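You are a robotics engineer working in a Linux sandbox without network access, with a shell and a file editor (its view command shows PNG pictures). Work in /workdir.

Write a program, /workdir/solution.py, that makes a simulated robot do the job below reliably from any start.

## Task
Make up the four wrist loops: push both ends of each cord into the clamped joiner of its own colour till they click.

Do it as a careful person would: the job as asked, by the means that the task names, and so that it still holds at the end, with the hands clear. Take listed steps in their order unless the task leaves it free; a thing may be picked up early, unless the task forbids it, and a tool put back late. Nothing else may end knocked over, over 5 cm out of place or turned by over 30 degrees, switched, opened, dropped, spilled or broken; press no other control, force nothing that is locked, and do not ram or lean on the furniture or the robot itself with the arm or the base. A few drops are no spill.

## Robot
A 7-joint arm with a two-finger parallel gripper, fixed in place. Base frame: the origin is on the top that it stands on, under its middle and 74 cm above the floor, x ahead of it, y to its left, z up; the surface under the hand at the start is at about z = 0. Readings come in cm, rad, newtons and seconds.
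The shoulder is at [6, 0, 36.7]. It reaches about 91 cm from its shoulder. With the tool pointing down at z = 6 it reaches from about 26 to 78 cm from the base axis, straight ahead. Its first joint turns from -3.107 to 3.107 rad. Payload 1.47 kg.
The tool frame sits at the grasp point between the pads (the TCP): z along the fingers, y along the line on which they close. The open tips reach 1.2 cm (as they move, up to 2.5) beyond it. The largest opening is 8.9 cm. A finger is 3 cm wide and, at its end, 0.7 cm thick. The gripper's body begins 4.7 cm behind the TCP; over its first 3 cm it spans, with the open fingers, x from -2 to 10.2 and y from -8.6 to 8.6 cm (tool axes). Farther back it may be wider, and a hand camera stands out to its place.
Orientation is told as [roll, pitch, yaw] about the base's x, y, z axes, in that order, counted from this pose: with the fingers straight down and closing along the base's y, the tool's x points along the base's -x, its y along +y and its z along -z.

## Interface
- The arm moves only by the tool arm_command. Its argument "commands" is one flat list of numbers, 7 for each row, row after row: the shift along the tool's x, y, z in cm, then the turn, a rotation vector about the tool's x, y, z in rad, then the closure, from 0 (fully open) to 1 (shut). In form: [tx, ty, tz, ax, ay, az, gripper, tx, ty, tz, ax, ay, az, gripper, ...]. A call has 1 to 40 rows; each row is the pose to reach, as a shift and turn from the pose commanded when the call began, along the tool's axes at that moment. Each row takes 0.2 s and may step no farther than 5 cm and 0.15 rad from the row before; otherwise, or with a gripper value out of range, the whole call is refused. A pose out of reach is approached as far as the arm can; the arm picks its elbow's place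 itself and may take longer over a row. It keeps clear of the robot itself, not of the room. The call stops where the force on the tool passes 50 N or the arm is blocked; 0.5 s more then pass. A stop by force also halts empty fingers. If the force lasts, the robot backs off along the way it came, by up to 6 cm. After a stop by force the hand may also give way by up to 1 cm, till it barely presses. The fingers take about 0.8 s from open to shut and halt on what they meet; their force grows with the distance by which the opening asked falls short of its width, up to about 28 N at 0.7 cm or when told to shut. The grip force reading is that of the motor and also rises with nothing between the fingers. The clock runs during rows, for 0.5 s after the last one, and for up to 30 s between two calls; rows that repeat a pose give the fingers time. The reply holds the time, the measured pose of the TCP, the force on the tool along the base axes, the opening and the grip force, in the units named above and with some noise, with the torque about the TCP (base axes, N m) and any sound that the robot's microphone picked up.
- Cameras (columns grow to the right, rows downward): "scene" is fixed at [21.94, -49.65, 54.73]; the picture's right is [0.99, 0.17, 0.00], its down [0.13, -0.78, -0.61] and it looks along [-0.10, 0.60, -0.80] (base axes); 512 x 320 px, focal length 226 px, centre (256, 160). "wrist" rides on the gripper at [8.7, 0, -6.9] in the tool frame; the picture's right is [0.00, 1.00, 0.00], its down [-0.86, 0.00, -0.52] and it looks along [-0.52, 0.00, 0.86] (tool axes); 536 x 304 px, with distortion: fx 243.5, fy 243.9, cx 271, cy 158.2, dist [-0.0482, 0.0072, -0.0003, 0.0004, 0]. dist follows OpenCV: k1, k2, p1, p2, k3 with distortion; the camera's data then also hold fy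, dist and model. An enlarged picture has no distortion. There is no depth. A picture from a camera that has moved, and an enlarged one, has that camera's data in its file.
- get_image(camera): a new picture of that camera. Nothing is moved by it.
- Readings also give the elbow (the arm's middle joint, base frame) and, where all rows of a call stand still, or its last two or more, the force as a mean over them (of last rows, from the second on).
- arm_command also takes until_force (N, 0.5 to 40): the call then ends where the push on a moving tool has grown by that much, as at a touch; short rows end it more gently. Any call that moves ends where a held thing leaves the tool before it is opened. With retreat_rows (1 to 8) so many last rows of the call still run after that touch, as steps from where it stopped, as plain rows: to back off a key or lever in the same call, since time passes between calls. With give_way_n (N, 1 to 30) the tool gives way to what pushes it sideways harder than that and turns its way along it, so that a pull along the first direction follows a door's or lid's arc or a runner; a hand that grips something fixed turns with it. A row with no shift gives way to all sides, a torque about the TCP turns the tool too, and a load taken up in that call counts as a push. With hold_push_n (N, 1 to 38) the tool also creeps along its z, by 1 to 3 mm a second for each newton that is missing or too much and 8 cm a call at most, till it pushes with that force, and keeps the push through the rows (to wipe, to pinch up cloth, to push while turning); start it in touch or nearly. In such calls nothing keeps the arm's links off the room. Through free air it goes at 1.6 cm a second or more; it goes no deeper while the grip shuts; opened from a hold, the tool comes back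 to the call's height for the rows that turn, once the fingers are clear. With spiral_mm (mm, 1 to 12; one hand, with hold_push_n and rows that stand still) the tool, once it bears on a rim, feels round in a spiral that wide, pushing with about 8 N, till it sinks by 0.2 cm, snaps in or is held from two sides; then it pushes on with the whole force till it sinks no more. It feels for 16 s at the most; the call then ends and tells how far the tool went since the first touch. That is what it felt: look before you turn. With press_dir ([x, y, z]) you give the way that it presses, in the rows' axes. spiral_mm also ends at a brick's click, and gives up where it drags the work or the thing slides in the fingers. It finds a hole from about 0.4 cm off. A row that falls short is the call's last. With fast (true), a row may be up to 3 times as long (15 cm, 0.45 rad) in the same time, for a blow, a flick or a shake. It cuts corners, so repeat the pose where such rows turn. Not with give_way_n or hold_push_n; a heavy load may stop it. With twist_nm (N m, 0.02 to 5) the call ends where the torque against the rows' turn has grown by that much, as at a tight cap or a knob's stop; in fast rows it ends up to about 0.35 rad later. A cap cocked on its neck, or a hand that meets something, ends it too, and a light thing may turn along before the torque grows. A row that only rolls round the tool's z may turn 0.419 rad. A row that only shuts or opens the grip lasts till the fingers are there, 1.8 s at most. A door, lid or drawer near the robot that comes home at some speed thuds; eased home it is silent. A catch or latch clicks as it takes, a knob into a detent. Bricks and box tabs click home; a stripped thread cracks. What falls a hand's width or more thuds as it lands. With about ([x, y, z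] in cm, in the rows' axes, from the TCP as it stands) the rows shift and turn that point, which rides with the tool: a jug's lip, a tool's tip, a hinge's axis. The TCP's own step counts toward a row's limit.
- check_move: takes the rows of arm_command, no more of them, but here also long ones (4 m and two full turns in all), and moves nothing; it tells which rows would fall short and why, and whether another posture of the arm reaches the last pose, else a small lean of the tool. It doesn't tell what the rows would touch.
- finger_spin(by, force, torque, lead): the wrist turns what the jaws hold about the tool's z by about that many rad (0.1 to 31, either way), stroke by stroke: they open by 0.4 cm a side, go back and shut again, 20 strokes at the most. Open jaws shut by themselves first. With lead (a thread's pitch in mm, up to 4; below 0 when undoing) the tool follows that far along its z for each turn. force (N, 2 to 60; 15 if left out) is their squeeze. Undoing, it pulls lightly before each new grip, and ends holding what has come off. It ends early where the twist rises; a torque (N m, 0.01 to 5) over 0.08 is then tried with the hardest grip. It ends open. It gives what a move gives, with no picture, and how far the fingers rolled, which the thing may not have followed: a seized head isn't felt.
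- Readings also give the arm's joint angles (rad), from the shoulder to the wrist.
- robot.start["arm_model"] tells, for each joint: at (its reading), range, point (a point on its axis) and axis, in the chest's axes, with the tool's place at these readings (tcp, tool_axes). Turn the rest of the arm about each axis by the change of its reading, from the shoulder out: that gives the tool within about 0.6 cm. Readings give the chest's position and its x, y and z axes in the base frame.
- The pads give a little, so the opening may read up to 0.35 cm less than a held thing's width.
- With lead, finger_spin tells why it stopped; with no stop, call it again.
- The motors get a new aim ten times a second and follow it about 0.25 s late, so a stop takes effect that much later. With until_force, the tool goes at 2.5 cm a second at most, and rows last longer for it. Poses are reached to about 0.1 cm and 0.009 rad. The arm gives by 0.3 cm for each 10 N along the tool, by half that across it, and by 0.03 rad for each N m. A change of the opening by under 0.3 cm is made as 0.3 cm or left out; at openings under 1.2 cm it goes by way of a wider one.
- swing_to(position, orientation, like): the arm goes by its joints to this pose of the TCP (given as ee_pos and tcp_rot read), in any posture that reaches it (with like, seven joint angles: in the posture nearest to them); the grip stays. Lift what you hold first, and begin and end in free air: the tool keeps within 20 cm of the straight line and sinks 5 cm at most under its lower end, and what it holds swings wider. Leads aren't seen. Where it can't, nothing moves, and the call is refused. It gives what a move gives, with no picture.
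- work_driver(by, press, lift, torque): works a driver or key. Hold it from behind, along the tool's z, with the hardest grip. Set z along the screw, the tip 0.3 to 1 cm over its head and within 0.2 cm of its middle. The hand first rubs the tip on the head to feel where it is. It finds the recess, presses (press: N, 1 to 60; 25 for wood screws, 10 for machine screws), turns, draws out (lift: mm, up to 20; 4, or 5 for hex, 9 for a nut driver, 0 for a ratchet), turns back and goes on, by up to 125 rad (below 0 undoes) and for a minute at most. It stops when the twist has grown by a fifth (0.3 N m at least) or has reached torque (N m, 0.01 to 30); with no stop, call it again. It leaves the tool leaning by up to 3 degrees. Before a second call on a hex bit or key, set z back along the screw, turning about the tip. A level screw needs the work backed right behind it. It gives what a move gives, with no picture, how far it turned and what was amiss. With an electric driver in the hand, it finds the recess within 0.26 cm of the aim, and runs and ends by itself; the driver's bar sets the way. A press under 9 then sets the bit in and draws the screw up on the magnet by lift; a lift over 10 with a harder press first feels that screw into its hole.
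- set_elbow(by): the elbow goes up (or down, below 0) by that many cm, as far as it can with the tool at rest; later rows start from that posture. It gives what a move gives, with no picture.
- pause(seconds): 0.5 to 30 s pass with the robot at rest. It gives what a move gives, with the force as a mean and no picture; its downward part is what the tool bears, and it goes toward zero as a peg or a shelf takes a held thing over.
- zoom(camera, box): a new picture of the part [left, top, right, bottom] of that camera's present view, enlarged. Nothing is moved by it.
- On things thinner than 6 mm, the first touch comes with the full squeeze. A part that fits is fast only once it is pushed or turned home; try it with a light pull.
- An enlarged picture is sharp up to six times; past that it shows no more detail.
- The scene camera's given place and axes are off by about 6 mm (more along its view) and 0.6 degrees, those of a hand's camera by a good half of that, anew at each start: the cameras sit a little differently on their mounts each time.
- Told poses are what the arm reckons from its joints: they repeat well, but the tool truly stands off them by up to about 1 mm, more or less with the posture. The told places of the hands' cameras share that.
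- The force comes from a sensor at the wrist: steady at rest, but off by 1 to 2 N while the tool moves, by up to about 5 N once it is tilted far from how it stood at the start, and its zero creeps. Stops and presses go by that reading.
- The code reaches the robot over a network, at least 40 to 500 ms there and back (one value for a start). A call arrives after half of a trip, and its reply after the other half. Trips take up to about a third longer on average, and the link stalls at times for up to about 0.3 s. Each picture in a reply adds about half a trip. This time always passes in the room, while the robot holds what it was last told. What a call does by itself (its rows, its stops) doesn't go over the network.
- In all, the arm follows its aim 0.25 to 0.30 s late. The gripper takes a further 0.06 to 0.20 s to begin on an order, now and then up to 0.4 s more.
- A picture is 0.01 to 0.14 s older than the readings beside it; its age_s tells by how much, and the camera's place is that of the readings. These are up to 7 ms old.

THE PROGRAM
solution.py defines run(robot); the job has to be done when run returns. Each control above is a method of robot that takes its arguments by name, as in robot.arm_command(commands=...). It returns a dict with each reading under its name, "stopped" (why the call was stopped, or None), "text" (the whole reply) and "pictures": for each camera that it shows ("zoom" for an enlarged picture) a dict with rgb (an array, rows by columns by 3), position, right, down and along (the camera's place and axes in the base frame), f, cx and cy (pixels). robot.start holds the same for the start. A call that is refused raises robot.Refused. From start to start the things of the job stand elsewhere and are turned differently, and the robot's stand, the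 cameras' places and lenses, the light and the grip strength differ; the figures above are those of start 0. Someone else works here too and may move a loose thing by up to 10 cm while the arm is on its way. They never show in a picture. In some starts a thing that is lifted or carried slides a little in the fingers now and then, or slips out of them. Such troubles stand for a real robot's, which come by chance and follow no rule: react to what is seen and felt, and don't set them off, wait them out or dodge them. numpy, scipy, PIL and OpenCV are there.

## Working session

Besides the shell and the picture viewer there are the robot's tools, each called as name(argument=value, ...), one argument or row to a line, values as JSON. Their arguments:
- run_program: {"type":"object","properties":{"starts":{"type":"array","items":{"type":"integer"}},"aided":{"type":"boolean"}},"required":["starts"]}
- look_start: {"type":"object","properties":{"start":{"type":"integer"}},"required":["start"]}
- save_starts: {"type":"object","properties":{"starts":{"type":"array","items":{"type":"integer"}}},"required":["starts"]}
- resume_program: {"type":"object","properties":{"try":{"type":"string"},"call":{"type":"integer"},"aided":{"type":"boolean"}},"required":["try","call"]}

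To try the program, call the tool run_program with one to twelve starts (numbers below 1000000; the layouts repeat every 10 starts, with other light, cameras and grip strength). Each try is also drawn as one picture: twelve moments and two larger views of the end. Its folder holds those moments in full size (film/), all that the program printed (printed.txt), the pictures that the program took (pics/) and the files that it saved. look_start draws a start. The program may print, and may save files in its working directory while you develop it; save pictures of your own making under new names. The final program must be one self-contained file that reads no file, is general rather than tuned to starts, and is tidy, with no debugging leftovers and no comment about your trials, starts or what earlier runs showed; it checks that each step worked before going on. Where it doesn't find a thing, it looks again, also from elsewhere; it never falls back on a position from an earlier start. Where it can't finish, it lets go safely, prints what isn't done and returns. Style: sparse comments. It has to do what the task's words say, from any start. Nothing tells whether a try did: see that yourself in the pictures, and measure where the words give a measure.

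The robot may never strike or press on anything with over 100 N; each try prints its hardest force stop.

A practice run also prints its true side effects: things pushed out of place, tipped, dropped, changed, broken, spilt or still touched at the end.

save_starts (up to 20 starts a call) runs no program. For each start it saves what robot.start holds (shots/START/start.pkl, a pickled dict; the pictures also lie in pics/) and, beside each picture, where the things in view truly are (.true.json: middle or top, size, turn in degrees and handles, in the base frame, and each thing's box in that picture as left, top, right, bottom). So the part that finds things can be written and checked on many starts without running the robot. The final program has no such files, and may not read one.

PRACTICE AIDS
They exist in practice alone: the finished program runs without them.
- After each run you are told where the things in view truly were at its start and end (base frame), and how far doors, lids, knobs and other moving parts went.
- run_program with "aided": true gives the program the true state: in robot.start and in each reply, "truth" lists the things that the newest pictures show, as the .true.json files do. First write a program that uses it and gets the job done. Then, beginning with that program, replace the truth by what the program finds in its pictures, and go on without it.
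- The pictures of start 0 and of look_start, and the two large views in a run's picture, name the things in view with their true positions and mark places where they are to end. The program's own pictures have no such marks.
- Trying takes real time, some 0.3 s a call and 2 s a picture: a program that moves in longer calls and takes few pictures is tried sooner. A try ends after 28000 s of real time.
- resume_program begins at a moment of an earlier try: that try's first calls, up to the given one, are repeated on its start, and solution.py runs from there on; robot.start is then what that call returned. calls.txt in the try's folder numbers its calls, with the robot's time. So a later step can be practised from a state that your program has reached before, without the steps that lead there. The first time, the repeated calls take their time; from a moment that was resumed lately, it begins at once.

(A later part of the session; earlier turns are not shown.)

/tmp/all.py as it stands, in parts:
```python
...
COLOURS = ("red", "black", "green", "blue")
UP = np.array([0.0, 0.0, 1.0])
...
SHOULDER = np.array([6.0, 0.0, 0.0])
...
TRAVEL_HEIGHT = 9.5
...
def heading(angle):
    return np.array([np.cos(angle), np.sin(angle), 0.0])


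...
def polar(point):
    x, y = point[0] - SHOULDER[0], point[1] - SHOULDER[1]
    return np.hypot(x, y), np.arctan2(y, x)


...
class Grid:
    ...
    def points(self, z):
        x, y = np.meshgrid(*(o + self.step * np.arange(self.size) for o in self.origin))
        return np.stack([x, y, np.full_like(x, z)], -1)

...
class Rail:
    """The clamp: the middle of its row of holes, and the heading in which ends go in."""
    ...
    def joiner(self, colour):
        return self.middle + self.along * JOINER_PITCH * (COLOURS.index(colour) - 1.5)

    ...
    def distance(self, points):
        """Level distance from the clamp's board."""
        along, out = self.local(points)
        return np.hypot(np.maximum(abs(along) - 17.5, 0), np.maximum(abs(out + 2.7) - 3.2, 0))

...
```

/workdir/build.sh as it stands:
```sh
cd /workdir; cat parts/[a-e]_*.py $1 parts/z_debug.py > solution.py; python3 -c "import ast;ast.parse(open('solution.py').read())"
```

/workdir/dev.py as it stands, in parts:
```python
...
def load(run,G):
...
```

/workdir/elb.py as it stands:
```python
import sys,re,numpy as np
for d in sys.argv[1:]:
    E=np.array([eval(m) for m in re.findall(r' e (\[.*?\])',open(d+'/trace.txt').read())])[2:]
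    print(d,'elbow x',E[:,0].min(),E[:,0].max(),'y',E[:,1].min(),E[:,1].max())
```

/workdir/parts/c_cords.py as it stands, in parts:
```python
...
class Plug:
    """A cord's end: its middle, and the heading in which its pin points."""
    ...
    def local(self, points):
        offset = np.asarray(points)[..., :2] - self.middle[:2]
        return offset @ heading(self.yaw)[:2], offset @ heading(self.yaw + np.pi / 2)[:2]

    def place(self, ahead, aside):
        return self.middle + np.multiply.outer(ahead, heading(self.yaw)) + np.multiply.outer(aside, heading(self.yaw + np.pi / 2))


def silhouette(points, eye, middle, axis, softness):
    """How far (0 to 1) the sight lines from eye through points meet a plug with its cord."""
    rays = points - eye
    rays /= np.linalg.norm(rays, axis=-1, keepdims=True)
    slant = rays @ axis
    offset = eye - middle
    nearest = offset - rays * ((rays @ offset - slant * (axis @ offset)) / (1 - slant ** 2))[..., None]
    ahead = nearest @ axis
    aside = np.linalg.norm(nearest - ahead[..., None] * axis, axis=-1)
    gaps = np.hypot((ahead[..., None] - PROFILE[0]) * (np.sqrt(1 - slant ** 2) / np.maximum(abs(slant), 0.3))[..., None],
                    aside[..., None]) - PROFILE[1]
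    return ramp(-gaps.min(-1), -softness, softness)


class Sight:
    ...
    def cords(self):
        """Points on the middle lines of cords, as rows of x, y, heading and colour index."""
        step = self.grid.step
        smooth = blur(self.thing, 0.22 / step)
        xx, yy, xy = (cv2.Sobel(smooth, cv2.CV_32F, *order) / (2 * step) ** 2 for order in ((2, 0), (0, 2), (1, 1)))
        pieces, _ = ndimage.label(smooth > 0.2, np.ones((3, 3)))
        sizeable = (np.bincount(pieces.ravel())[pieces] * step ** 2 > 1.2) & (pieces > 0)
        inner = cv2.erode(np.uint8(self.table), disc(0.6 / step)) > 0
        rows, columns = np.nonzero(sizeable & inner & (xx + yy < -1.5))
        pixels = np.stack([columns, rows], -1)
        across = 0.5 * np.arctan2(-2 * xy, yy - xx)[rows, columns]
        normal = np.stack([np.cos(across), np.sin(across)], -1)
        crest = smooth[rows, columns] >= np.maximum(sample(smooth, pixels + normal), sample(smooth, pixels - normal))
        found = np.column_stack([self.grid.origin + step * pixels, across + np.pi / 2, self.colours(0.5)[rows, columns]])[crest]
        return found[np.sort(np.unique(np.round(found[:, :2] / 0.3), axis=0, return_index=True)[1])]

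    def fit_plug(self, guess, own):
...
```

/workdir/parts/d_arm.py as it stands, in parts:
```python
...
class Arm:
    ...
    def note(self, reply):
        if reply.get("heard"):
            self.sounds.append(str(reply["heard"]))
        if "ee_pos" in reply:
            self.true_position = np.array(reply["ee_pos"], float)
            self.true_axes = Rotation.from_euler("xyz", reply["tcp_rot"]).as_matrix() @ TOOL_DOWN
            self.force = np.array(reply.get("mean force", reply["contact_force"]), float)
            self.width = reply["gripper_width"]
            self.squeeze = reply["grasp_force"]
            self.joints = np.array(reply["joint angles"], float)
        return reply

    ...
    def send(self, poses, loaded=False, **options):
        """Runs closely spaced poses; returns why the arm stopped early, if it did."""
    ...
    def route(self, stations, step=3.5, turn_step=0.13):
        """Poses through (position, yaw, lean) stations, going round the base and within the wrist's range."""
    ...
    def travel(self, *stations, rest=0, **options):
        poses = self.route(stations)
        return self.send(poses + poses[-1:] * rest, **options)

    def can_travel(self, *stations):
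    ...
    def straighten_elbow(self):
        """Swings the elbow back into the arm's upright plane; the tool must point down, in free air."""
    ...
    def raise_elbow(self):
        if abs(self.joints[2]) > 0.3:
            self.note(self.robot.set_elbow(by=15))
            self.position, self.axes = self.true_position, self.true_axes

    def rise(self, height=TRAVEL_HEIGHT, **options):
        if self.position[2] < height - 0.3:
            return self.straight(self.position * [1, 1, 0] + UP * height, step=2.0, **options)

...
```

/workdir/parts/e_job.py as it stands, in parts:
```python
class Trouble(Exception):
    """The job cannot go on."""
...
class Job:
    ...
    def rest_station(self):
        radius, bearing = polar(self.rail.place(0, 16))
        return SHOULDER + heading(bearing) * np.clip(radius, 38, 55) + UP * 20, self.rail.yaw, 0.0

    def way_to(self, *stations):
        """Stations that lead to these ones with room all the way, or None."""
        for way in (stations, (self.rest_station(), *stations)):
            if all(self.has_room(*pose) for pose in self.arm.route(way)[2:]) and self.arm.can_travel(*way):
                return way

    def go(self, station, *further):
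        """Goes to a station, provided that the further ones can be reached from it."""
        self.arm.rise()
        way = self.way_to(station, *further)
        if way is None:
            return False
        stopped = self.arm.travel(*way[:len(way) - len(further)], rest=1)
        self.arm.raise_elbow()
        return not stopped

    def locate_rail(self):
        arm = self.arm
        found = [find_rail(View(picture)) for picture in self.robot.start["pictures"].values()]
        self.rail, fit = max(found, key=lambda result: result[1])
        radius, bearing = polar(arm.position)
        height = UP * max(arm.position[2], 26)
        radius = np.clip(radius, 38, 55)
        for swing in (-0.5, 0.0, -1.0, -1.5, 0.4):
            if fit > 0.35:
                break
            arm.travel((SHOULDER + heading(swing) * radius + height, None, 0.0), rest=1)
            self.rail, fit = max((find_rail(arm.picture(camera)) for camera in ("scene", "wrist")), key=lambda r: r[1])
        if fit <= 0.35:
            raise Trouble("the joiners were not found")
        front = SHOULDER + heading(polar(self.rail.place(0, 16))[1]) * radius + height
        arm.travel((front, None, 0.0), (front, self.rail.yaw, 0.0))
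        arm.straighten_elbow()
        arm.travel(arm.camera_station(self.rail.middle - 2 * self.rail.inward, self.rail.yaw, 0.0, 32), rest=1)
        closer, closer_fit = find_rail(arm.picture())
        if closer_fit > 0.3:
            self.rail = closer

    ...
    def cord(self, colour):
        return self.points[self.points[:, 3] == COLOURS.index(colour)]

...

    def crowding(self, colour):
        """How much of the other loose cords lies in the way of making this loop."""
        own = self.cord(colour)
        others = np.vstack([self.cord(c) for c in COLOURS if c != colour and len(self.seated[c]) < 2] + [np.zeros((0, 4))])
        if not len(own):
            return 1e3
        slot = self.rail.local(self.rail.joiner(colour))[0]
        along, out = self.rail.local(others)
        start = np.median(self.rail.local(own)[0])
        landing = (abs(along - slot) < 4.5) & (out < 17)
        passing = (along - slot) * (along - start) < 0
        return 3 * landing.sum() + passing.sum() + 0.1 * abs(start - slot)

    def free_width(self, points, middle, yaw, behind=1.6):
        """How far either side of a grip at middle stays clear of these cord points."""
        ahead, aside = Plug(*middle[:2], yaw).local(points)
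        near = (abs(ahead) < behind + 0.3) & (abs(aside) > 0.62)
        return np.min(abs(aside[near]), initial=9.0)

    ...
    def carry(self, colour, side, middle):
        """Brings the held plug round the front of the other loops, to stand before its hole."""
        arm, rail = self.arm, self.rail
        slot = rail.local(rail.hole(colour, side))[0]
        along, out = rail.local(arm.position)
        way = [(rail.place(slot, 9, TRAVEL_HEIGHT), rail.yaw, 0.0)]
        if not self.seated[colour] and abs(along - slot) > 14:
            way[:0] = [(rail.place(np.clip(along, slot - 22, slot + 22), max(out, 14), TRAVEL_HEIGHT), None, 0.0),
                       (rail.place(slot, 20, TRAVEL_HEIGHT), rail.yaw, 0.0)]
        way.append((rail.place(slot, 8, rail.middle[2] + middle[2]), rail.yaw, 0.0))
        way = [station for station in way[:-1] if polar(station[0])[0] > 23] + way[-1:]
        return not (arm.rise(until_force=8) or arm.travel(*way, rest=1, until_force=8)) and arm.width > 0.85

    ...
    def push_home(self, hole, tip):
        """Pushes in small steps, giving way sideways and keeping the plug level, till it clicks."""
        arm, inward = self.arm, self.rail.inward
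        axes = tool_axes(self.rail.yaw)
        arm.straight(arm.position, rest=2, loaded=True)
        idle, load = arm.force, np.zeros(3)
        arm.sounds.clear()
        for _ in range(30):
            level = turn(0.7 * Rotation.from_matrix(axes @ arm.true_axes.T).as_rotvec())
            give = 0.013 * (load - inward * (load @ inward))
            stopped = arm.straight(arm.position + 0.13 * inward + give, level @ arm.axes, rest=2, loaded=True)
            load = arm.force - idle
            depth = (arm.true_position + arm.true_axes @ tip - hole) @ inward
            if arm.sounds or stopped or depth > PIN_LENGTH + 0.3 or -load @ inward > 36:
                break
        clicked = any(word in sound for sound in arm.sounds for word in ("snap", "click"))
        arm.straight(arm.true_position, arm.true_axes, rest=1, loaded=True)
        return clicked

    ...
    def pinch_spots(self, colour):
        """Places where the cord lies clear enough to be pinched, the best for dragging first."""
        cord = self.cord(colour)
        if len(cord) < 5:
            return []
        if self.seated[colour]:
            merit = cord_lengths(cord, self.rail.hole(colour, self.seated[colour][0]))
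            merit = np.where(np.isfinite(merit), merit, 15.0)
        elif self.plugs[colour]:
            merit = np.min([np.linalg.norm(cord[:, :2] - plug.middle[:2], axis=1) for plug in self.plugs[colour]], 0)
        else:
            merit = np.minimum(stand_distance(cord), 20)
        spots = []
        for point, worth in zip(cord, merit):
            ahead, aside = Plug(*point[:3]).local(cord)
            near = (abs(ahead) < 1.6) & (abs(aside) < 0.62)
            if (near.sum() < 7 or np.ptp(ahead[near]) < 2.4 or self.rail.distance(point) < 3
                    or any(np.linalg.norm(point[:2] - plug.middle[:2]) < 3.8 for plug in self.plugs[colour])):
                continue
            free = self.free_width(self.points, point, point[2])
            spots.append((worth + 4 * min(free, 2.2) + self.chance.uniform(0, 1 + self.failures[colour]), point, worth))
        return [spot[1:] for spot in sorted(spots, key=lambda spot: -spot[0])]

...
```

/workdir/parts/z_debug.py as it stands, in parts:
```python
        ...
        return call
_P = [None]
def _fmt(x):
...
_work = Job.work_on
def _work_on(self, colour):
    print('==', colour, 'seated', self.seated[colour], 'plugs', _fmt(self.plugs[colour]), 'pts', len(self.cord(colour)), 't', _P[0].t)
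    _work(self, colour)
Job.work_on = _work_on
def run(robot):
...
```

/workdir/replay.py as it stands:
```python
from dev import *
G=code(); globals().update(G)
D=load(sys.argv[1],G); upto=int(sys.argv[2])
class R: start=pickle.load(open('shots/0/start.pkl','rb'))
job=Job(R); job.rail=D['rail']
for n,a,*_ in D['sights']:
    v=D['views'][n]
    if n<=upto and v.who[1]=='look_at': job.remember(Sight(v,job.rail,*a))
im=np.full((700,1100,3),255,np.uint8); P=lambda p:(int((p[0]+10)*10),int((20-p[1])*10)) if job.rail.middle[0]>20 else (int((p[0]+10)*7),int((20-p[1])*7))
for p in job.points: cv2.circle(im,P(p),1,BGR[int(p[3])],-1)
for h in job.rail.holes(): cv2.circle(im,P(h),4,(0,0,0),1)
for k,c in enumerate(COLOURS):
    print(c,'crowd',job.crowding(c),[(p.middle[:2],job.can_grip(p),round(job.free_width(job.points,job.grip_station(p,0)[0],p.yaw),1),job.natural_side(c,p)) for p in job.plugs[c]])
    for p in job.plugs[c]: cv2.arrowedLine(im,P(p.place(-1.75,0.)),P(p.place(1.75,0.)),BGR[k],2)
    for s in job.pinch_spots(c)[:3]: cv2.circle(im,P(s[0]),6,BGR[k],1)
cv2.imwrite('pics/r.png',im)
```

View /workdir/pics/m.png

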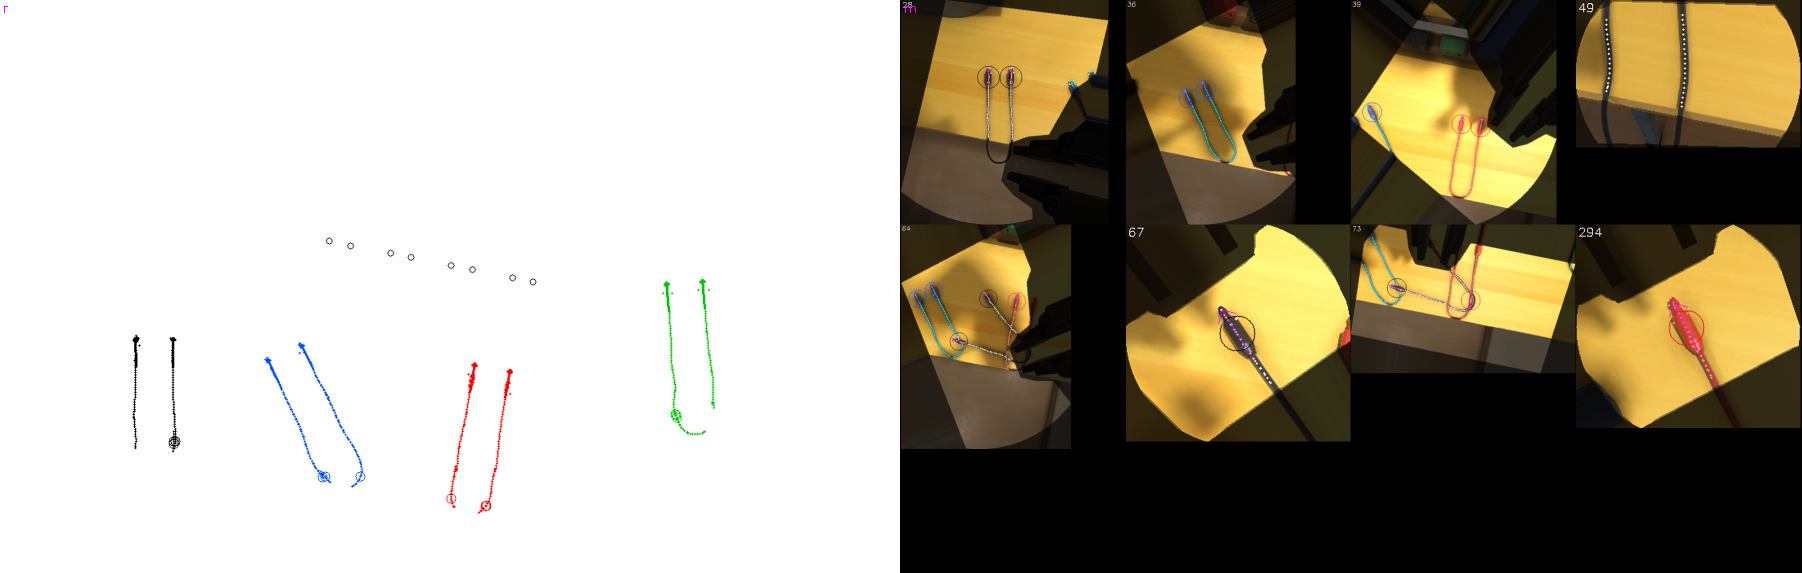

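```bash
cd /workdir && python3 - <<'E'
s=open('parts/c_cords.py').read()
s=s.replace('''        return found[np.sort(np.unique(np.round(found[:, :2] / 0.3), axis=0, return_index=True)[1])]
''','''        found = found[np.sort(np.unique(np.round(found[:, :2] / 0.3), axis=0, return_index=True)[1])]
        return found[[np.sum(in_line(found, point, 1.0, 0.2)) > 3 for point in found]] if len(found) else found
''')
s=s.replace('''def silhouette(''','''def in_line(points, point, reach, width):
    ahead, aside = Plug(*point[:3]).local(points)
    return (abs(ahead) < reach) & (abs(aside) < width)


def silhouette(''')
open('parts/c_cords.py','w').write(s)

s=open('parts/d_arm.py').read()
s=s.replace('''        if abs(self.joints[2]) > 0.3:
''','''        """Takes the elbow back up where it has sagged to one side."""
        bearing = polar(self.position - 24.7 * self.axes[:, 2])[1]
        if abs((self.elbow - SHOULDER) @ heading(bearing + np.pi / 2)) > 7:
''')
s=s.replace('''            self.joints = np''','''            self.elbow = np.array(reply["elbow"], float)
            self.joints = np''')
open('parts/d_arm.py','w').write(s)

s=open('parts/e_job.py').read()
a=s.index('    def crowding'); b=s.index('    def free_width')
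s=s[:a]+'''    def crowding(self, colour):
        """Low for a cord that lies near the rail's middle and whose loop would cover no other."""
        own = self.cord(colour)
        if not len(own):
            return 1e3
        loose = [index for index, other in enumerate(COLOURS) if other != colour and len(self.seated[other]) < 2]
        along, out = self.rail.local(self.points[np.isin(self.points[:, 3], loose)])
        covered = (abs(along - self.rail.local(self.rail.joiner(colour))[0]) < 4) & (out < 17)
        return abs(np.median(self.rail.local(own)[0])) + min(0.3 * covered.sum(), 15)

'''+s[b:]
s=s.replace('''        if not self.seated[colour] and abs(along - slot) > 14:
            way[:0] = [(rail.place(np.clip(along, slot - 22, slot + 22), max(out, 14), TRAVEL_HEIGHT), None, 0.0),
                       (rail.place(slot, 20, TRAVEL_HEIGHT), rail.yaw, 0.0)]
''','''        made = [rail.local(rail.joiner(other))[0] for other in COLOURS if self.seated[other]]
        if not self.seated[colour] and any((loop - slot) * (loop - along) < 0 for loop in made):
            way.insert(0, (rail.place(slot, 20, TRAVEL_HEIGHT), rail.yaw, 0.0))
        if out < 8 and abs(along) > 15:
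            way.insert(0, (rail.place(along, 14, TRAVEL_HEIGHT), None, 0.0))
''')
s=s.replace('''            ahead, aside = Plug(*point[:3]).local(cord)
            near = (abs(ahead) < 1.6) & (abs(aside) < 0.62)
            if (near.sum() < 7 or np.ptp(ahead[near]) < 2.4 or self.rail.distance(point) < 3
''','''            if (in_line(cord, point, 1.7, 0.6).sum() < 9 or self.rail.distance(point) < 3
''')
open('parts/e_job.py','w').write(s)

s=open('parts/z_debug.py').read()
s=s.replace("    _work(self, colour)\n","    if sum(self.failures.values()) >= MAXFAIL: raise Trouble('dev limit')\n    _work(self, colour)\n").replace("_P = [None]","_P = [None]; MAXFAIL = 3")
open('parts/z_debug.py','w').write(s)
E
python3 replay.py 015_start3 46; sh build.sh
```

```text
red crowd 13.035316043137662 [(array([ 52.08, -26.95]), np.True_, np.float64(4.2), 1), (array([ 47.77, -26.22]), np.True_, np.float64(4.1), -1)]
black crowd 29.143894144067225 [(array([ 11.14, -23.08]), np.True_, np.float64(4.5), 1), (array([  6.6 , -23.06]), np.True_, np.float64(4.4), -1)]
green crowd 38.87697956993646 [(array([ 71.58, -16.33]), np.True_, np.float64(4.4), -1), (array([ 75.98, -16.02]), np.False_, np.float64(4.3), 1)]
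blue crowd 24.553914857591742 [(array([ 27.59, -23.7 ]), np.True_, np.float64(4.4), 1), (array([ 23.47, -25.57]), np.True_, np.float64(4.3), -1)]
```

run_program(
  starts=[13,10],
)

```text
start 13: the program ran to its end; ended at 618 s after 386 calls; force stops 0; side effects: none; picture: runs/016_start13/film.png
truly, at the start (base frame, cm): red loop cord middle [48.1, -36.2, 0.3]; red cord end middle [47.7, -26.3, 0.5], turned -11.0 degrees; red cord end middle [52.0, -27.1, 0.5], turned -11.0 degrees; black loop cord middle [8.9, -32.7, 0.2]; black cord end middle [6.7, -23.0, 0.5], turned 0.0 degrees; black cord end middle [11.1, -23.0, 0.5], turned 0.0 degrees; green loop cord middle [74.6, -26.0, 0.3]; green cord end middle [71.6, -16.5, 0.5], turned 5.0 degrees; green cord end middle [76.0, -16.2, 0.5], turned 5.0 degrees; blue loop cord middle [29.6, -33.4, 0.3]; blue cord end middle [23.5, -25.6, 0.5], turned 25.0 degrees; blue cord end middle [27.5, -23.7, 0.5], turned 25.0 degrees
truly, at the end (base frame, cm): red loop cord middle [29.8, -19.9, 1.6]; red cord end middle [30.2, -10.2, 2.9], turned -11.0 degrees; red cord end middle [32.7, -10.7, 3.0], turned -11.0 degrees; black loop cord middle [37.7, -21.2, 1.6]; black cord end middle [40.2, -12.1, 2.9], turned -11.0 degrees; green loop cord middle [44.4, -22.7, 1.6]; green cord end middle [45.1, -13.2, 3.0], turned -11.0 degrees; green cord end middle [47.7, -13.6, 2.9], turned -11.0 degrees; blue loop cord middle [56.8, -22.6, 1.2]; blue cord end middle [52.6, -14.6, 3.0], turned -11.0 degrees; blue cord end middle [55.1, -15.1, 3.0], turned -11.0 degrees; wrist loop card middle [42.3, 7.7, 9.0], turned -10.0 degrees
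185] line_up ([ 55.24 -14.61   2.98] [-2.79 -0.01  2.2 ]) -> [ 55.24 -14.61   2.98] (0.28191832 0.017 0.046)
[185-204] push_home ([ 55.24 -14.61   2.98] [-2.79 -0.01  2.2 ]) -> True 
== black seated [] plugs (Plug(11.09 -23.22 90) Plug(6.65 -23.17 90)) pts 194 t 317.3
[212-219] grip_plug (black Plug(11.09 -23.22 90)) -> [-1.08  0.    2.2 ] 
[219-221] carry (black -1 [-1.08  0.    2.2 ]) -> True 
[221-222] check_grip ([-1.08  0.    2.2 ]) -> [-2.83  0.01  2.2 ] ([-0.06  0.01 -0.  ] -0.028 0.027)
[222-228] line_up ([ 37.79 -11.12   2.98] [-2.83  0.01  2.2 ]) -> [ 37.78 -11.11   2.98] (0.80522233 -0.009 0.043)
[228-246] push_home ([ 37.78 -11.11   2.98] [-2.83  0.01  2.2 ]) -> True 
[252-252] survey ((black) [ 19.35 -24.     0.  ]) -> None 
[248-252] find_again (black [ 19.35 -24.     0.  ]) -> None 
== black seated [-1] plugs (Plug(19.52 -29.00 184)) pts 41 t 394.1
[255-265] grip_plug (black Plug(19.52 -29.00 184)) -> [-1.02  0.    2.2 ] 
[265-267] carry (black 1 [-1.02  0.    2.2 ]) -> True 
[267-268] check_grip ([-1.02  0.    2.2 ]) -> [-2.77 -0.01  2.2 ] ([ 0.01 -0.01 -0.  ] -0.009 0.043)
[268-274] line_up ([ 40.34 -11.63   2.98] [-2.77 -0.01  2.2 ]) -> [ 40.34 -11.63   2.98] (0.8142216 0.000 0.022)
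[274-291] push_home ([ 40.34 -11.63   2.98] [-2.77 -0.01  2.2 ]) -> True 
== green seated [] plugs (Plug(71.67 -16.71 95) Plug(76.03 -16.47 95)) pts 145 t 466.2
[299-309] grip_plug (green Plug(71.67 -16.71 95)) -> [-1.11 -0.    2.2 ] 
[309-311] carry (green -1 [-1.11 -0.    2.2 ]) -> True 
[311-312] check_grip ([-1.11 -0.    2.2 ]) -> [-2.86 -0.03  2.2 ] ([ 0.11 -0.03  0.  ] -0.028 0.016)
[312-315] line_up ([ 45.24 -12.61   2.98] [-2.86 -0.03  2.2 ]) -> [ 45.24 -12.61   2.98] (0.6736473 0.004 0.020)
[315-331] push_home ([ 45.24 -12.61   2.98] [-2.86 -0.03  2.2 ]) -> True 
[342-342] survey ((green) [ 44.59 -13.6    0.  ]) -> None 
[333-342] find_again (green [ 59.99 -21.5    0.  ]) -> None 
== green seated [-1] plugs (Plug(55.42 -34.96 340)) pts 133 t 549.0
[344-351] grip_plug (green Plug(55.42 -34.96 340)) -> [-1.14 -0.    2.2 ] 
[351-353] carry (green 1 [-1.14 -0.    2.2 ]) -> True 
[353-354] check_grip ([-1.14 -0.    2.2 ]) -> [-2.89 -0.02  2.2 ] ([ 0.02 -0.02  0.  ] -0.009 0.018)
[354-358] line_up ([ 47.79 -13.12   2.98] [-2.89 -0.02  2.2 ]) -> [ 47.79 -13.12   2.98] (0.6388659 0.007 0.034)
[358-379] push_home ([ 47.79 -13.12   2.98] [-2.89 -0.02  2.2 ]) -> True 
END t 617.9 calls 386 pics 47 real 1198 failures {'red': 0, 'black': 0, 'green': 0, 'blue': 0}

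start 10: the program ran to its end; ended at 651 s after 441 calls; force stops 0; side effects: none; picture: runs/016_start10/film.png
truly, at the start (base frame, cm): red loop cord middle [54.7, -23.6, 0.3]; red cord end middle [49.7, -15.0, 0.5], turned 17.0 degrees; red cord end middle [54.0, -13.7, 0.5], turned 17.0 degrees; black loop cord middle [9.7, -29.6, 0.2]; green loop cord middle [78.5, -14.5, 0.3]; blue loop cord middle [19.1, -14.6, 0.3]
truly, at the end (base frame, cm): red loop cord middle [32.0, -13.2, 1.6]; red cord end middle [29.9, -3.7, 2.9], turned 2.0 degrees; red cord end middle [32.5, -3.6, 2.9], turned 3.0 degrees; black loop cord middle [39.0, -12.9, 1.6]; black cord end middle [40.1, -3.3, 2.9], turned 3.0 degrees; green loop cord middle [46.7, -12.5, 1.7]; green cord end middle [45.1, -3.0, 2.9], turned 3.0 degrees; green cord end middle [47.7, -2.9, 3.0], turned 3.0 degrees; blue loop cord middle [54.3, -12.2, 1.6]; blue cord end middle [52.7, -2.7, 2.9], turned 2.0 degrees; blue cord end middle [55.3, -2.5, 2.9], turned 3.0 degrees; wrist loop card middle [34.2, 16.2, 9.0], turned 3.0 degrees
 carry (black 1 [-1.09  0.    2.18]) -> True 
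[250-251] check_grip ([-1.09  0.    2.18]) -> [-2.84  0.03  2.18] ([0.05 0.03 0.  ] 0.005 0.022)
[251-257] line_up ([40.03 -2.63  2.97] [-2.84  0.03  2.18]) -> [40.02 -2.63  2.97] (0.75501746 -0.001 0.025)
[257-273] push_home ([40.02 -2.63  2.97] [-2.84  0.03  2.18]) -> True 
[279-279] survey ((black) [ 39.6  -19.84   0.  ]) -> None 
[275-279] find_again (black [ 39.6  -19.84   0.  ]) -> None 
== black seated [1] plugs (Plug(26.39 -24.27 197)) pts 172 t 399.4
[281-290] grip_plug (black Plug(26.39 -24.27 197)) -> [-1.08 -0.    2.17] 
[290-292] carry (black -1 [-1.08 -0.    2.17]) -> True 
[292-293] check_grip ([-1.08 -0.    2.17]) -> [-2.83  0.01  2.17] ([-0.09  0.    0.  ] 0.014 0.019)
[293-299] line_up ([37.43 -2.74  2.97] [-2.83  0.01  2.17]) -> [37.41 -2.74  2.97] (0.7427401 -0.019 0.012)
[299-319] push_home ([37.41 -2.74  2.97] [-2.83  0.01  2.17]) -> True 
== green seated [] plugs (Plug(76.04 -5.09 91) Plug(80.42 -5.05 92)) pts 130 t 465.5
[327-337] grip_plug (green Plug(76.04 -5.09 91)) -> [-1.17 -0.    2.21] 
[337-339] carry (green -1 [-1.17 -0.    2.21]) -> True 
[339-340] check_grip ([-1.17 -0.    2.21]) -> [-2.92  0.04  2.21] ([-0.08  0.04 -0.  ] 0.022 0.012)
[340-346] line_up ([45.02 -2.41  2.97] [-2.92  0.04  2.21]) -> [45.   -2.41  2.97] (0.63405657 -0.027 -0.013)
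[346-367] push_home ([45.   -2.41  2.97] [-2.92  0.04  2.21]) -> True 
[373-373] survey ((green) [ 63.03 -10.92   0.  ]) -> None 
[369-373] find_again (green [ 63.03 -10.92   0.  ]) -> None 
== green seated [-1] plugs (Plug(60.63 -22.09 350)) pts 134 t 546.0
[376-383] pinch (green [ 56.63 -21.52   0.  ] 2.952 0.000) -> True 
[383-383] drag_goal (green [ 56.63 -21.52   2.95   2.  ] 32.625) -> [65.25 -8.81  0.  ] 
[373-388] drag (green) -> [ 63.08 -11.98   0.  ] 
[391-391] survey ((green) [ 63.08 -11.98   0.  ]) -> None 
[388-391] find_again (green [ 63.08 -11.98   0.  ]) -> None 
== green seated [-1] plugs (Plug(65.41 -7.47 33)) pts 156 t 578.4
[394-404] grip_plug (green Plug(65.41 -7.47 33)) -> [-1.05 -0.    2.22] 
[404-406] carry (green 1 [-1.05 -0.    2.22]) -> True 
[406-407] check_grip ([-1.05 -0.    2.22]) -> [-2.8   0.03  2.22] ([-0.07  0.03 -0.  ] -0.052 0.010)
[407-413] line_up ([47.62 -2.3   2.97] [-2.8   0.03  2.22]) -> [47.6  -2.3   2.97] (0.62411034 -0.022 0.011)
[413-433] push_home ([47.6  -2.3   2.97] [-2.8   0.03  2.22]) -> True 
END t 650.9 calls 441 pics 48 real 1233 failures {'red': 0, 'black': 0, 'green': 1, 'blue': 1}
```

View /workdir/runs/016_start10/film.png

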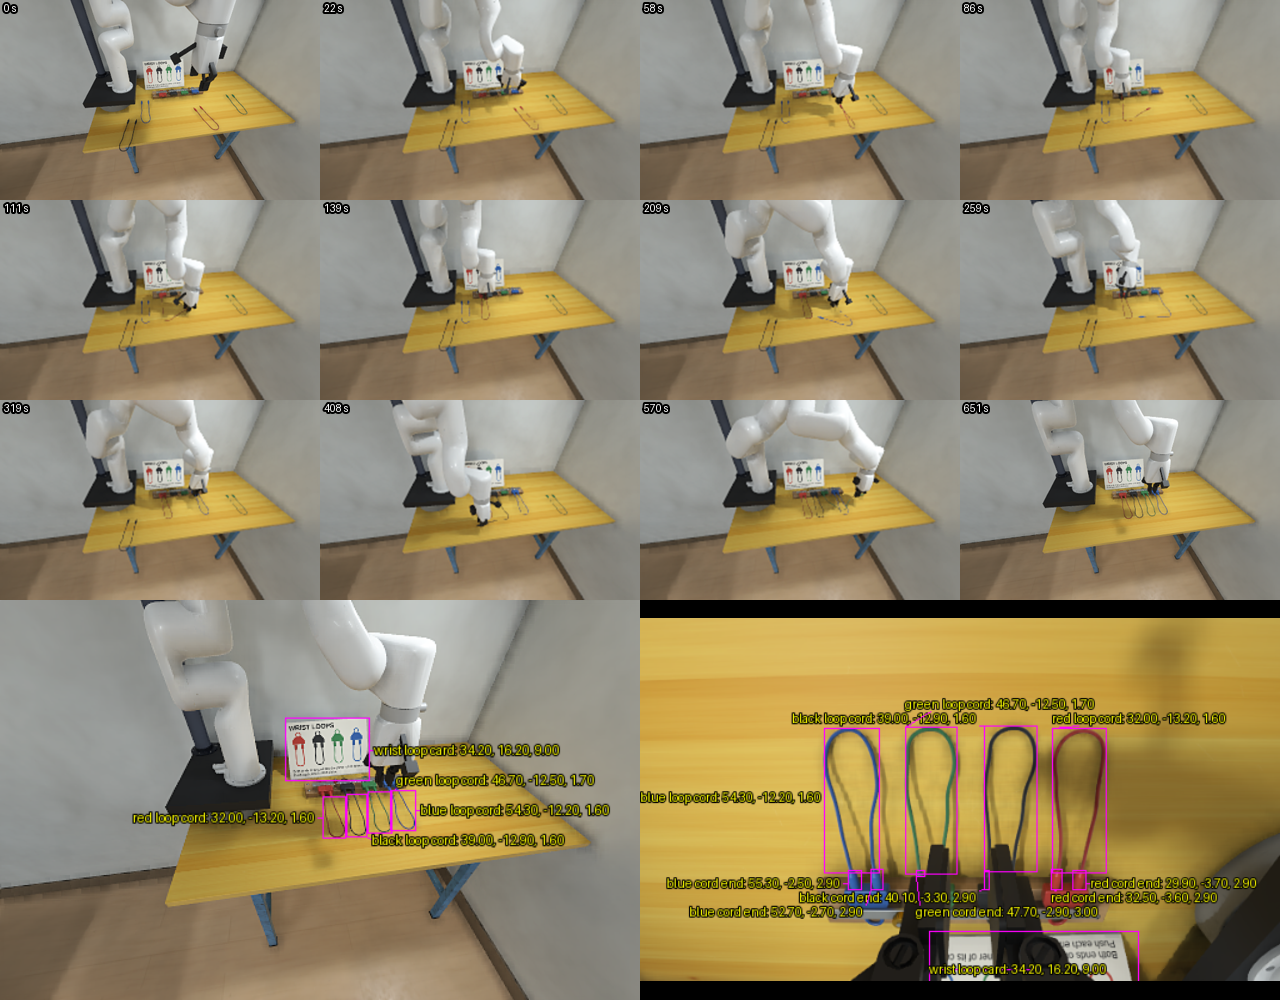

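```bash
cd /workdir && cat > push.py <<'E'
import sys,re,numpy as np,pickle
for d in sys.argv[1:]:
    rail=pickle.load(open(d+'/dbg.pkl','rb'))['rail']; n=np.array([np.cos(rail[2]),np.sin(rail[2]),0]); a=np.array([n[1],-n[0],0])
    T={int(l.split()[0]):l for l in open(d+'/trace.txt') if l[0].isdigit()}
    print(d)
    for l in open(d+'/printed.txt'):
        m=re.match(r'\[(\d+)-(\d+)\] (push_home|rear_push) \(\[(.*?)\] \[(.*?)\].*-> (\w+)',l)
        if not m: continue
        hole=np.array(m[4].split(),float); tip=np.array(m[5].split(),float); o=[]; side=0
        for k in range(int(m[1])+1,int(m[2])+1):
            v=[np.array(eval(x)) for x in re.findall(r'\[.*?\]',T[k])[:3]]
            if len(v)<3: continue
            dep=(v[0]-hole)@n-tip[0]; f=-v[2]@n; side=max(side,np.linalg.norm(v[2]+f*n))
            if f>1.5: o.append('%.2f:%.0f%s'%(dep,f,'*' if 'snap' in T[k] else ''))
        print(' ',m[6][0],'sq',re.search(r' w \S+ (\S+)',T[k])[1],'side %.0f'%side,' '.join(o))
E
python3 push.py runs/016_start13 runs/016_start10; grep -h "check_grip\|line_up" runs/016_*/printed.txt | sed 's/.*-> //' | paste - - | cut -c1-150; python3 elb.py runs/016*; grep -c raise_elbow runs/016*/trace.txt
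cat > tm.py <<'E'
import sys,collections
for d in sys.argv[1:]:
    t0=0;C=collections.Counter();N=collections.Counter()
    for l in open(d+'/trace.txt'):
        w=l.split()
        try: t=float(w[1])
        except: continue
        k='<'.join(w[2].split('<')[:2]); C[k]+=t-t0; N[k]+=1; t0=t
    print([(k,round(v),N[k]) for k,v in C.most_common(12)])
E
python3 tm.py runs/016*
```

```text
runs/016_start13
  T sq 27.4 side 3 0.29:3 0.38:5 0.40:6 0.51:6 0.59:9 0.63:11 0.69:14 0.73:15 0.94:15 1.08:13* 1.08:2
  T sq 27.8 side 2 0.19:3 0.25:5 0.38:5 0.42:6 0.50:8 0.56:9 0.62:11 0.66:13 0.74:13 0.99:13*
  T sq 27.8 side 2 0.22:2 0.26:4 0.34:5 0.36:6 0.40:7 0.41:8 0.59:8 0.61:10 0.62:11 0.63:13 0.64:14 0.65:14 0.68:17 0.73:17 0.75:18 0.77:20 0.77:21 0.78:22 1.25:19*
  T sq 28.0 side 1 0.21:2 0.32:3 0.33:4 0.37:6 0.55:6 0.56:6 0.56:7 0.59:8 0.64:10 0.68:11 0.70:12 0.71:13 0.75:14 1.18:12* 1.19:2
  T sq 28.2 side 1 0.25:2 0.30:4 0.33:5 0.42:7 0.53:6 0.58:9 0.56:9 0.59:12 0.68:14 0.73:16 0.77:18 0.81:19 1.03:17* 1.03:2
  T sq 28.1 side 2 0.24:2 0.29:4 0.35:5 0.54:5 0.56:5 0.61:7 0.64:9 0.68:10 0.75:12 0.79:14 0.80:14 1.19:11* 1.20:2
  T sq 28.4 side 1 0.36:3 0.41:5 0.57:4 0.65:5 0.70:7 0.69:7 0.74:9 0.80:11 0.85:12 1.15:9*
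  T sq 28.1 side 2 0.22:2 0.32:5 0.35:5 0.39:7 0.44:8 0.58:8 0.59:9 0.62:10 0.63:12 0.65:13 0.69:14 0.72:16 0.75:18 0.75:19 0.79:21 1.23:18* 1.23:2
runs/016_start10
  T sq 28.1 side 3 0.24:2 0.33:3 0.39:5 0.54:5 0.59:7 0.63:9 0.69:11 0.74:13 0.96:11 1.15:11* 1.16:4
  T sq 28.0 side 3 0.18:2 0.21:5 0.24:7 0.47:5 0.51:6 0.54:9 0.61:11 0.61:12 0.71:15 0.87:15 0.97:15*
  T sq 28.1 side 3 0.26:2 0.26:4 0.27:5 0.33:6 0.52:6 0.52:7 0.54:8 0.55:9 0.57:10 0.60:12 0.65:13 0.66:14 0.68:16 0.70:17 0.72:18 1.13:17*
  T sq 28.3 side 2 0.28:2 0.34:3 0.38:4 0.51:5 0.54:6 0.56:7 0.59:8 0.61:9 0.63:10 0.70:11 0.72:13 0.74:14 0.75:15 0.77:16 0.80:18 1.10:15*
  T sq 27.7 side 1 0.45:2 0.61:2 0.65:3 0.66:4 0.78:5 0.82:6 0.86:7 1.06:7 1.11:7*
  T sq 27.8 side 5 0.29:3 0.29:5 0.29:7 0.30:9 0.57:7 0.59:9 0.62:11 0.65:12 0.66:13 0.72:17 0.73:18 0.77:19 0.80:20 1.18:16*
  T sq 27.6 side 4 0.17:2 0.17:3 0.23:4 0.26:5 0.34:6 0.50:6 0.51:7 0.53:9 0.55:11 0.58:12 0.60:13 0.62:14 0.65:16 0.70:17 0.71:19 1.12:15*
  T sq 27.9 side 2 0.33:2 0.46:3 0.50:3 0.52:5 0.55:6 0.62:7 0.67:8 0.69:9 0.74:11 0.76:13 0.76:14 0.76:16 0.77:17 1.14:17*
[-2.8   0.05  2.13] ([-0.02  0.05 -0.  ] 0.039 0.008)	[29.83 -3.06  2.97] (0.7755832 -0.003 0.021)
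[-2.86  0.05  2.2 ] ([-0.06  0.05 -0.  ] 0.055 0.008)	[32.41 -2.95  2.97] (0.7679168 -0.024 0.015)
[-2.81  0.    2.23] ([-0.14  0.   -0.  ] 0.084 0.008)	[55.19 -1.98  2.97] (0.43522903 -0.023 0.002)
[-2.8   0.03  2.21] ([0.01 0.03 0.  ] 0.045 0.008)	[52.61 -2.09  2.97] (0.42979217 -0.008 0.007)
[-2.84  0.03  2.18] ([0.05 0.03 0.  ] 0.005 0.022)	[40.02 -2.63  2.97] (0.75501746 -0.001 0.025)
[-2.83  0.01  2.17] ([-0.09  0.    0.  ] 0.014 0.019)	[37.41 -2.74  2.97] (0.7427401 -0.019 0.012)
[-2.92  0.04  2.21] ([-0.08  0.04 -0.  ] 0.022 0.012)	[45.   -2.41  2.97] (0.63405657 -0.027 -0.013)
[-2.8   0.03  2.22] ([-0.07  0.03 -0.  ] -0.052 0.010)	[47.6  -2.3   2.97] (0.62411034 -0.022 0.011)
[-2.9   0.01  2.21] ([0.   0.01 0.  ] 0.012 0.009)	[30.34 -9.62  2.98] (0.8137392 0.003 0.016)
[-2.83  0.02  2.19] ([0.01 0.02 0.  ] 0.005 0.011)	[ 32.88 -10.13   2.98] (0.8070737 -0.003 0.004)
[-2.89  0.02  2.19] ([0.03 0.02 0.  ] 0.021 0.010)	[ 52.69 -14.1    2.98] (0.32102963 0.006 0.011)
[-2.79 -0.01  2.2 ] ([ 0.05 -0.01 -0.  ] 0.041 0.024)	[ 55.24 -14.61   2.98] (0.28191832 0.017 0.046)
[-2.83  0.01  2.2 ] ([-0.06  0.01 -0.  ] -0.028 0.027)	[ 37.78 -11.11   2.98] (0.80522233 -0.009 0.043)
[-2.77 -0.01  2.2 ] ([ 0.01 -0.01 -0.  ] -0.009 0.043)	[ 40.34 -11.63   2.98] (0.8142216 0.000 0.022)
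[-2.86 -0.03  2.2 ] ([ 0.11 -0.03  0.  ] -0.028 0.016)	[ 45.24 -12.61   2.98] (0.6736473 0.004 0.020)
[-2.89 -0.02  2.2 ] ([ 0.02 -0.02  0.  ] -0.009 0.018)	[ 47.79 -13.12   2.98] (0.6388659 0.007 0.034)
runs/016_start10 elbow x 2.0 35.0 y -18.0 11.0
runs/016_start13 elbow x -10.0 34.0 y -17.0 4.0
runs/016_start10/trace.txt:8
runs/016_start13/trace.txt:3
[('straight<push_home', 188, 152), ('travel<carry', 95, 8), ('travel<go', 95, 32), ('straight<rise', 46, 21), ('straight<settle', 39, 46), ('straight<line_up', 34, 16), ('straight<grip_plug', 31, 24), ('straight<touch_down', 31, 10), ('travel<drag', 21, 2), ('open_to<grip_plug', 21, 16), ('open_to<fit_end', 11, 8), ('raise_elbow<go', 10, 8)]
[('straight<push_home', 198, 146), ('travel<go', 105, 32), ('travel<carry', 104, 8), ('straight<rise', 39, 17), ('straight<line_up', 38, 16), ('straight<grip_plug', 33, 24), ('straight<settle', 25, 26), ('straight<touch_down', 25, 8), ('open_to<grip_plug', 25, 16), ('open_to<fit_end', 12, 8), ('travel<locate_rail', 5, 2), ('raise_elbow<go', 5, 3)]
```

```bash
cd /workdir && for r in 016_start13 016_start10; do grep -B1 raise_elbow runs/$r/trace.txt | grep -v '^--' | sed -E 's/ F \[.*\] w [0-9. ]* q/ q/' | cut -c1-170; done; grep -n 'e \[-[0-9]' runs/016_start13/trace.txt | sed -E 's/ F \[.*\] w [0-9. ]* q/ q/' | cut -c1-170
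```

```text
211 321.6 travel<go<work_on [11.13, -24.18, 11.98] [-0.004, 0.004, 1.567] q [-0.31, -0.59, -1.37, 2.95, -1.11, 0.65, 0.95] e [-10.0, -0.0, 62.0]  
212 323.3 raise_elbow<go<work_on [11.11, -24.28, 12.01] [-0.002, 0.004, 1.565] q [-0.86, -0.26, -0.64, 3.02, -0.45, 0.36, 0.5] e [1.0, 1.0, 66.0]  
250 392.4 travel<go<look_at [28.88, -36.37, 15.93] [0.004, 0.453, 0.381] q [0.32, 0.65, -1.17, 2.26, 0.25, 0.8, 1.75] e [26.0, 1.0, 59.0]  
251 394.1 raise_elbow<go<look_at [28.88, -36.36, 15.9] [0.002, 0.454, 0.371] q [-0.34, 0.31, -0.5, 2.25, -0.38, 0.83, 2.22] e [18.0, -7.0, 63.0]  
295 464.7 travel<go<look_at [27.76, -12.12, 15.91] [-0.003, 0.454, 1.372] q [0.48, -0.51, -0.77, 2.97, -1.11, 0.93, 2.41] e [-2.0, -8.0, 64.0]  
296 466.2 raise_elbow<go<look_at [27.74, -12.14, 15.91] [-0.002, 0.455, 1.372] q [0.0, -0.4, -0.26, 3.0, -0.91, 0.73, 2.27] e [-1.0, -1.0, 66.0]  
137 193.6 travel<go<look_at [36.27, -14.16, 15.88] [-0.002, 0.452, 1.618] q [1.77, 0.32, -1.98, 2.84, -0.44, 0.34, 1.71] e [9.0, 8.0, 65.0]  
138 194.7 raise_elbow<go<look_at [36.31, -14.14, 15.9] [-0.002, 0.452, 1.618] q [1.86, 0.26, -2.1, 2.83, -0.59, 0.37, 1.83] e [9.0, 6.0, 66.0]  
141 197.2 travel<go<work_on [50.28, -10.78, 11.97] [-0.002, -0.002, 1.927] q [1.89, -0.61, -2.14, 2.24, -0.82, 0.72, 1.55] e [16.0, -17.0, 59.0]  
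142 198.8 raise_elbow<go<work_on [50.28, -10.68, 11.98] [0.0, -0.003, 1.932] q [2.68, -0.34, -2.93, 2.3, -0.13, 0.52, 1.07] e [19.0, -6.0, 63.0]  
277 398.2 travel<go<look_at [29.54, -21.11, 19.66] [-0.003, 0.0, 1.612] q [1.47, 0.5, -2.14, 2.73, 0.6, 0.79, 0.35] e [12.0, 11.0, 64.0]  
278 399.4 raise_elbow<go<look_at [29.53, -21.1, 19.63] [-0.003, 0.0, 1.612] q [1.75, 0.37, -2.44, 2.75, 0.37, 0.71, 0.52] e [8.0, 7.0, 66.0]  
323 464.4 travel<go<look_at [54.23, -16.09, 15.91] [0.003, 0.447, 1.108] q [2.47, -0.55, -2.57, 1.92, -0.82, 1.1, 2.41] e [23.0, -10.0, 60.0]  
324 465.5 raise_elbow<go<look_at [54.22, -16.05, 15.96] [0.002, 0.447, 1.11] q [2.62, -0.5, -2.74, 1.93, -0.73, 1.04, 2.35] e [23.0, -7.0, 60.0]  
371 544.5 travel<go<look_at [51.17, -6.31, 15.95] [0.0, 0.447, 1.616] q [2.28, -0.42, -2.22, 2.24, -1.04, 0.95, 2.31] e [19.0, -8.0, 62.0]  
372 546.0 raise_elbow<go<look_at [51.17, -6.3, 15.98] [-0.002, 0.445, 1.616] q [2.94, -0.26, -2.92, 2.28, -0.78, 0.75, 2.15] e [18.0, -1.0, 64.0]  
375 549.6 travel<go<drag [56.56, -21.57, 11.97] [0.002, 0.003, 2.95] q [2.06, -0.74, -2.39, 1.87, -0.69, 0.81, 0.23] e [20.0, -18.0, 56.0]  
376 551.0 raise_elbow<go<drag [56.6, -21.53, 12.01] [0.0, 0.003, 2.948] q [2.51, -0.57, -2.89, 1.91, -0.21, 0.68, -0.07] e [23.0, -11.0, 58.0]  
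393 581.6 travel<go<work_on [64.55, -8.08, 11.98] [0.005, -0.002, 0.581] q [2.56, -0.76, -2.61, 1.69, -0.49, 0.83, 2.72] e [27.0, -11.0, 55.0]  
394 582.6 raise_elbow<go<work_on [64.55, -8.1, 12.03] [0.003, -0.002, 0.583] q [2.64, -0.73, -2.71, 1.7, -0.39, 0.8, 2.66] e [27.0, -9.0, 55.0]  
437 647.1 travel<go<look_at [62.22, -14.65, 15.95] [-0.002, 0.448, 1.11] q [2.59, -0.79, -2.54, 1.54, -0.88, 1.28, 2.4] e [28.0, -10.0, 54.0]  
438 648.4 raise_elbow<go<look_at [62.21, -14.64, 15.95] [-0.002, 0.447, 1.112] q [2.88, -0.7, -2.94, 1.57, -0.61, 1.14, 2.26] e [28.0, -5.0, 56.0]  
211:211 321.6 travel<go<work_on [11.13, -24.18, 11.98] [-0.004, 0.004, 1.567] q [-0.31, -0.59, -1.37, 2.95, -1.11, 0.65, 0.95] e [-10.0, -0.0, 62.0]  
295:295 464.7 travel<go<look_at [27.76, -12.12, 15.91] [-0.003, 0.454, 1.372] q [0.48, -0.51, -0.77, 2.97, -1.11, 0.93, 2.41] e [-2.0, -8.0, 64.0]  
296:296 466.2 raise_elbow<go<look_at [27.74, -12.14, 15.91] [-0.002, 0.455, 1.372] q [0.0, -0.4, -0.26, 3.0, -0.91, 0.73, 2.27] e [-1.0, -1.0, 66.0]  
```

```bash
cd /workdir && python3 - <<'E'
s=open('parts/d_arm.py').read()
s=s.replace('''        poses = self.route(stations)
        return self.send(poses + poses[-1:] * rest, **options)
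''','''        """Follows a route in legs short enough for the elbow to be kept up between them."""
        poses = self.route(stations)
        legs = np.array_split(np.arange(len(poses)), (len(poses) + 7) // 8)
        for leg in legs:
            stopped = self.send([poses[k] for k in leg] + poses[-1:] * rest * (leg is legs[-1]), **options)
            if stopped:
                return stopped
            self.raise_elbow()
''').replace("np.pi / 2)) > 7:","np.pi / 2)) > 6:")
open('parts/d_arm.py','w').write(s)
s=open('parts/e_job.py').read()
s=s.replace('''        radius, bearing = polar(self.rail.place(0, 16))
        return SHOULDER + heading(bearing) * np.clip(radius, 38, 55) + UP * 20, self.rail.yaw, 0.0
''','''        """In free air before the rail, with the upper arm upright."""
        return SHOULDER + heading(polar(self.rail.place(0, 20))[1]) * 42 + UP * 20, self.rail.yaw, 0.0
''')
s=s.replace('''        self.arm.rise()
        way = self.way_to(station, *further)
        if way is None:
            return False
        stopped = self.arm.travel(*way[:len(way) - len(further)], rest=1)
        self.arm.raise_elbow()
        return not stopped
''','''        arm = self.arm
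        arm.rise()
        if abs(arm.joints[2]) > 1.2 and not arm.travel(self.rest_station()):
            arm.straighten_elbow()
        way = self.way_to(station, *further)
        return way is not None and not arm.travel(*way[:len(way) - len(further)], rest=1)
''')
s=s.replace("arm.position + 0.13 * inward + give","arm.position + 0.18 * inward + give")
open('parts/e_job.py','w').write(s)
E
cat > mkres.py <<'E'
import sys,pickle,numpy as np
D=pickle.load(open(f'runs/{sys.argv[1]}/dbg.pkl','rb'))
open('/tmp/res.py','w').write(f'''

def resumed(robot, closure):
    robot.start = dict(robot.start); robot.start['pictures'] = robot.get_image(camera='wrist')['pictures']
    job = Job(robot); job.rail = Rail(*{[float(x) for x in D['rail']]}); job.arm.mount = np.array({D['mount'].tolist()}); job.arm.closure = closure
    return job
'''+open(sys.argv[2]).read())
E
grep -n "line_up\|push_home" runs/016_start13/printed.txt | sed -n 5,6p | cut -c1-140; grep -v "^#" runs/016_start13/calls.txt | sed -n 128,136p | cut -c1-120; sed -n 128,136p runs/016_start13/trace.txt | cut -c1-100
```

```text
20:[134-138] line_up ([ 52.69 -14.1    2.98] [-2.89  0.02  2.19]) -> [ 52.69 -14.1    2.98] (0.32102963 0.006 0.011)
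21:[138-162] push_home ([ 52.69 -14.1    2.98] [-2.89  0.02  2.19]) -> True 
128 181.7 s arm_command
129 184.8 s arm_command
130 186.0 s arm_command
131 187.3 s arm_command
132 190.8 s arm_command
133 208.4 s arm_command
134 208.7 s zoom
135 211.3 s arm_command
136 211.5 s zoom
128 181.7 straight<settle<grip_plug [23.9, -26.64, 3.7] [0.0, -0.002, 2.019] F [-0.1, -1.0, 0.3] w 2
129 184.8 straight<touch_down<grip_plug [23.87, -26.66, 2.58] [0.0, -0.002, 2.019] F [-0.1, -0.9, 0.
130 186.0 straight<grip_plug<g [23.9, -26.64, 2.76] [0.0, -0.002, 2.019] F [0.1, -0.3, 0.5] w 2.4 0.
131 187.3 open_to<grip_plug<g [23.89, -26.64, 2.76] [-0.004, 0.007, 2.019] F [0.06, -0.64, 0.42] w 1
132 190.8 straight<rise<carry [23.86, -26.54, 9.47] [-0.003, 0.005, 2.019] F [0.6, -0.5, -0.2] w 1.0
133 208.4 travel<carry<g [51.21, -22.04, 5.15] [0.0, 0.004, 1.374] F [0.7, -0.7, 0.0] w 1.0 28.0 q [
134 zoom close_up<check_grip<g 3.79 times; it has an f, cx and cy of its own 
135 211.3 straight<line_up<g [51.83, -18.45, 5.12] [0.0, 0.003, 1.372] F [-0.1, -0.6, 0.4] w 1.0 27.
136 zoom close_up<line_up<g 5.86 times; it has an f, cx and cy of its own 
```

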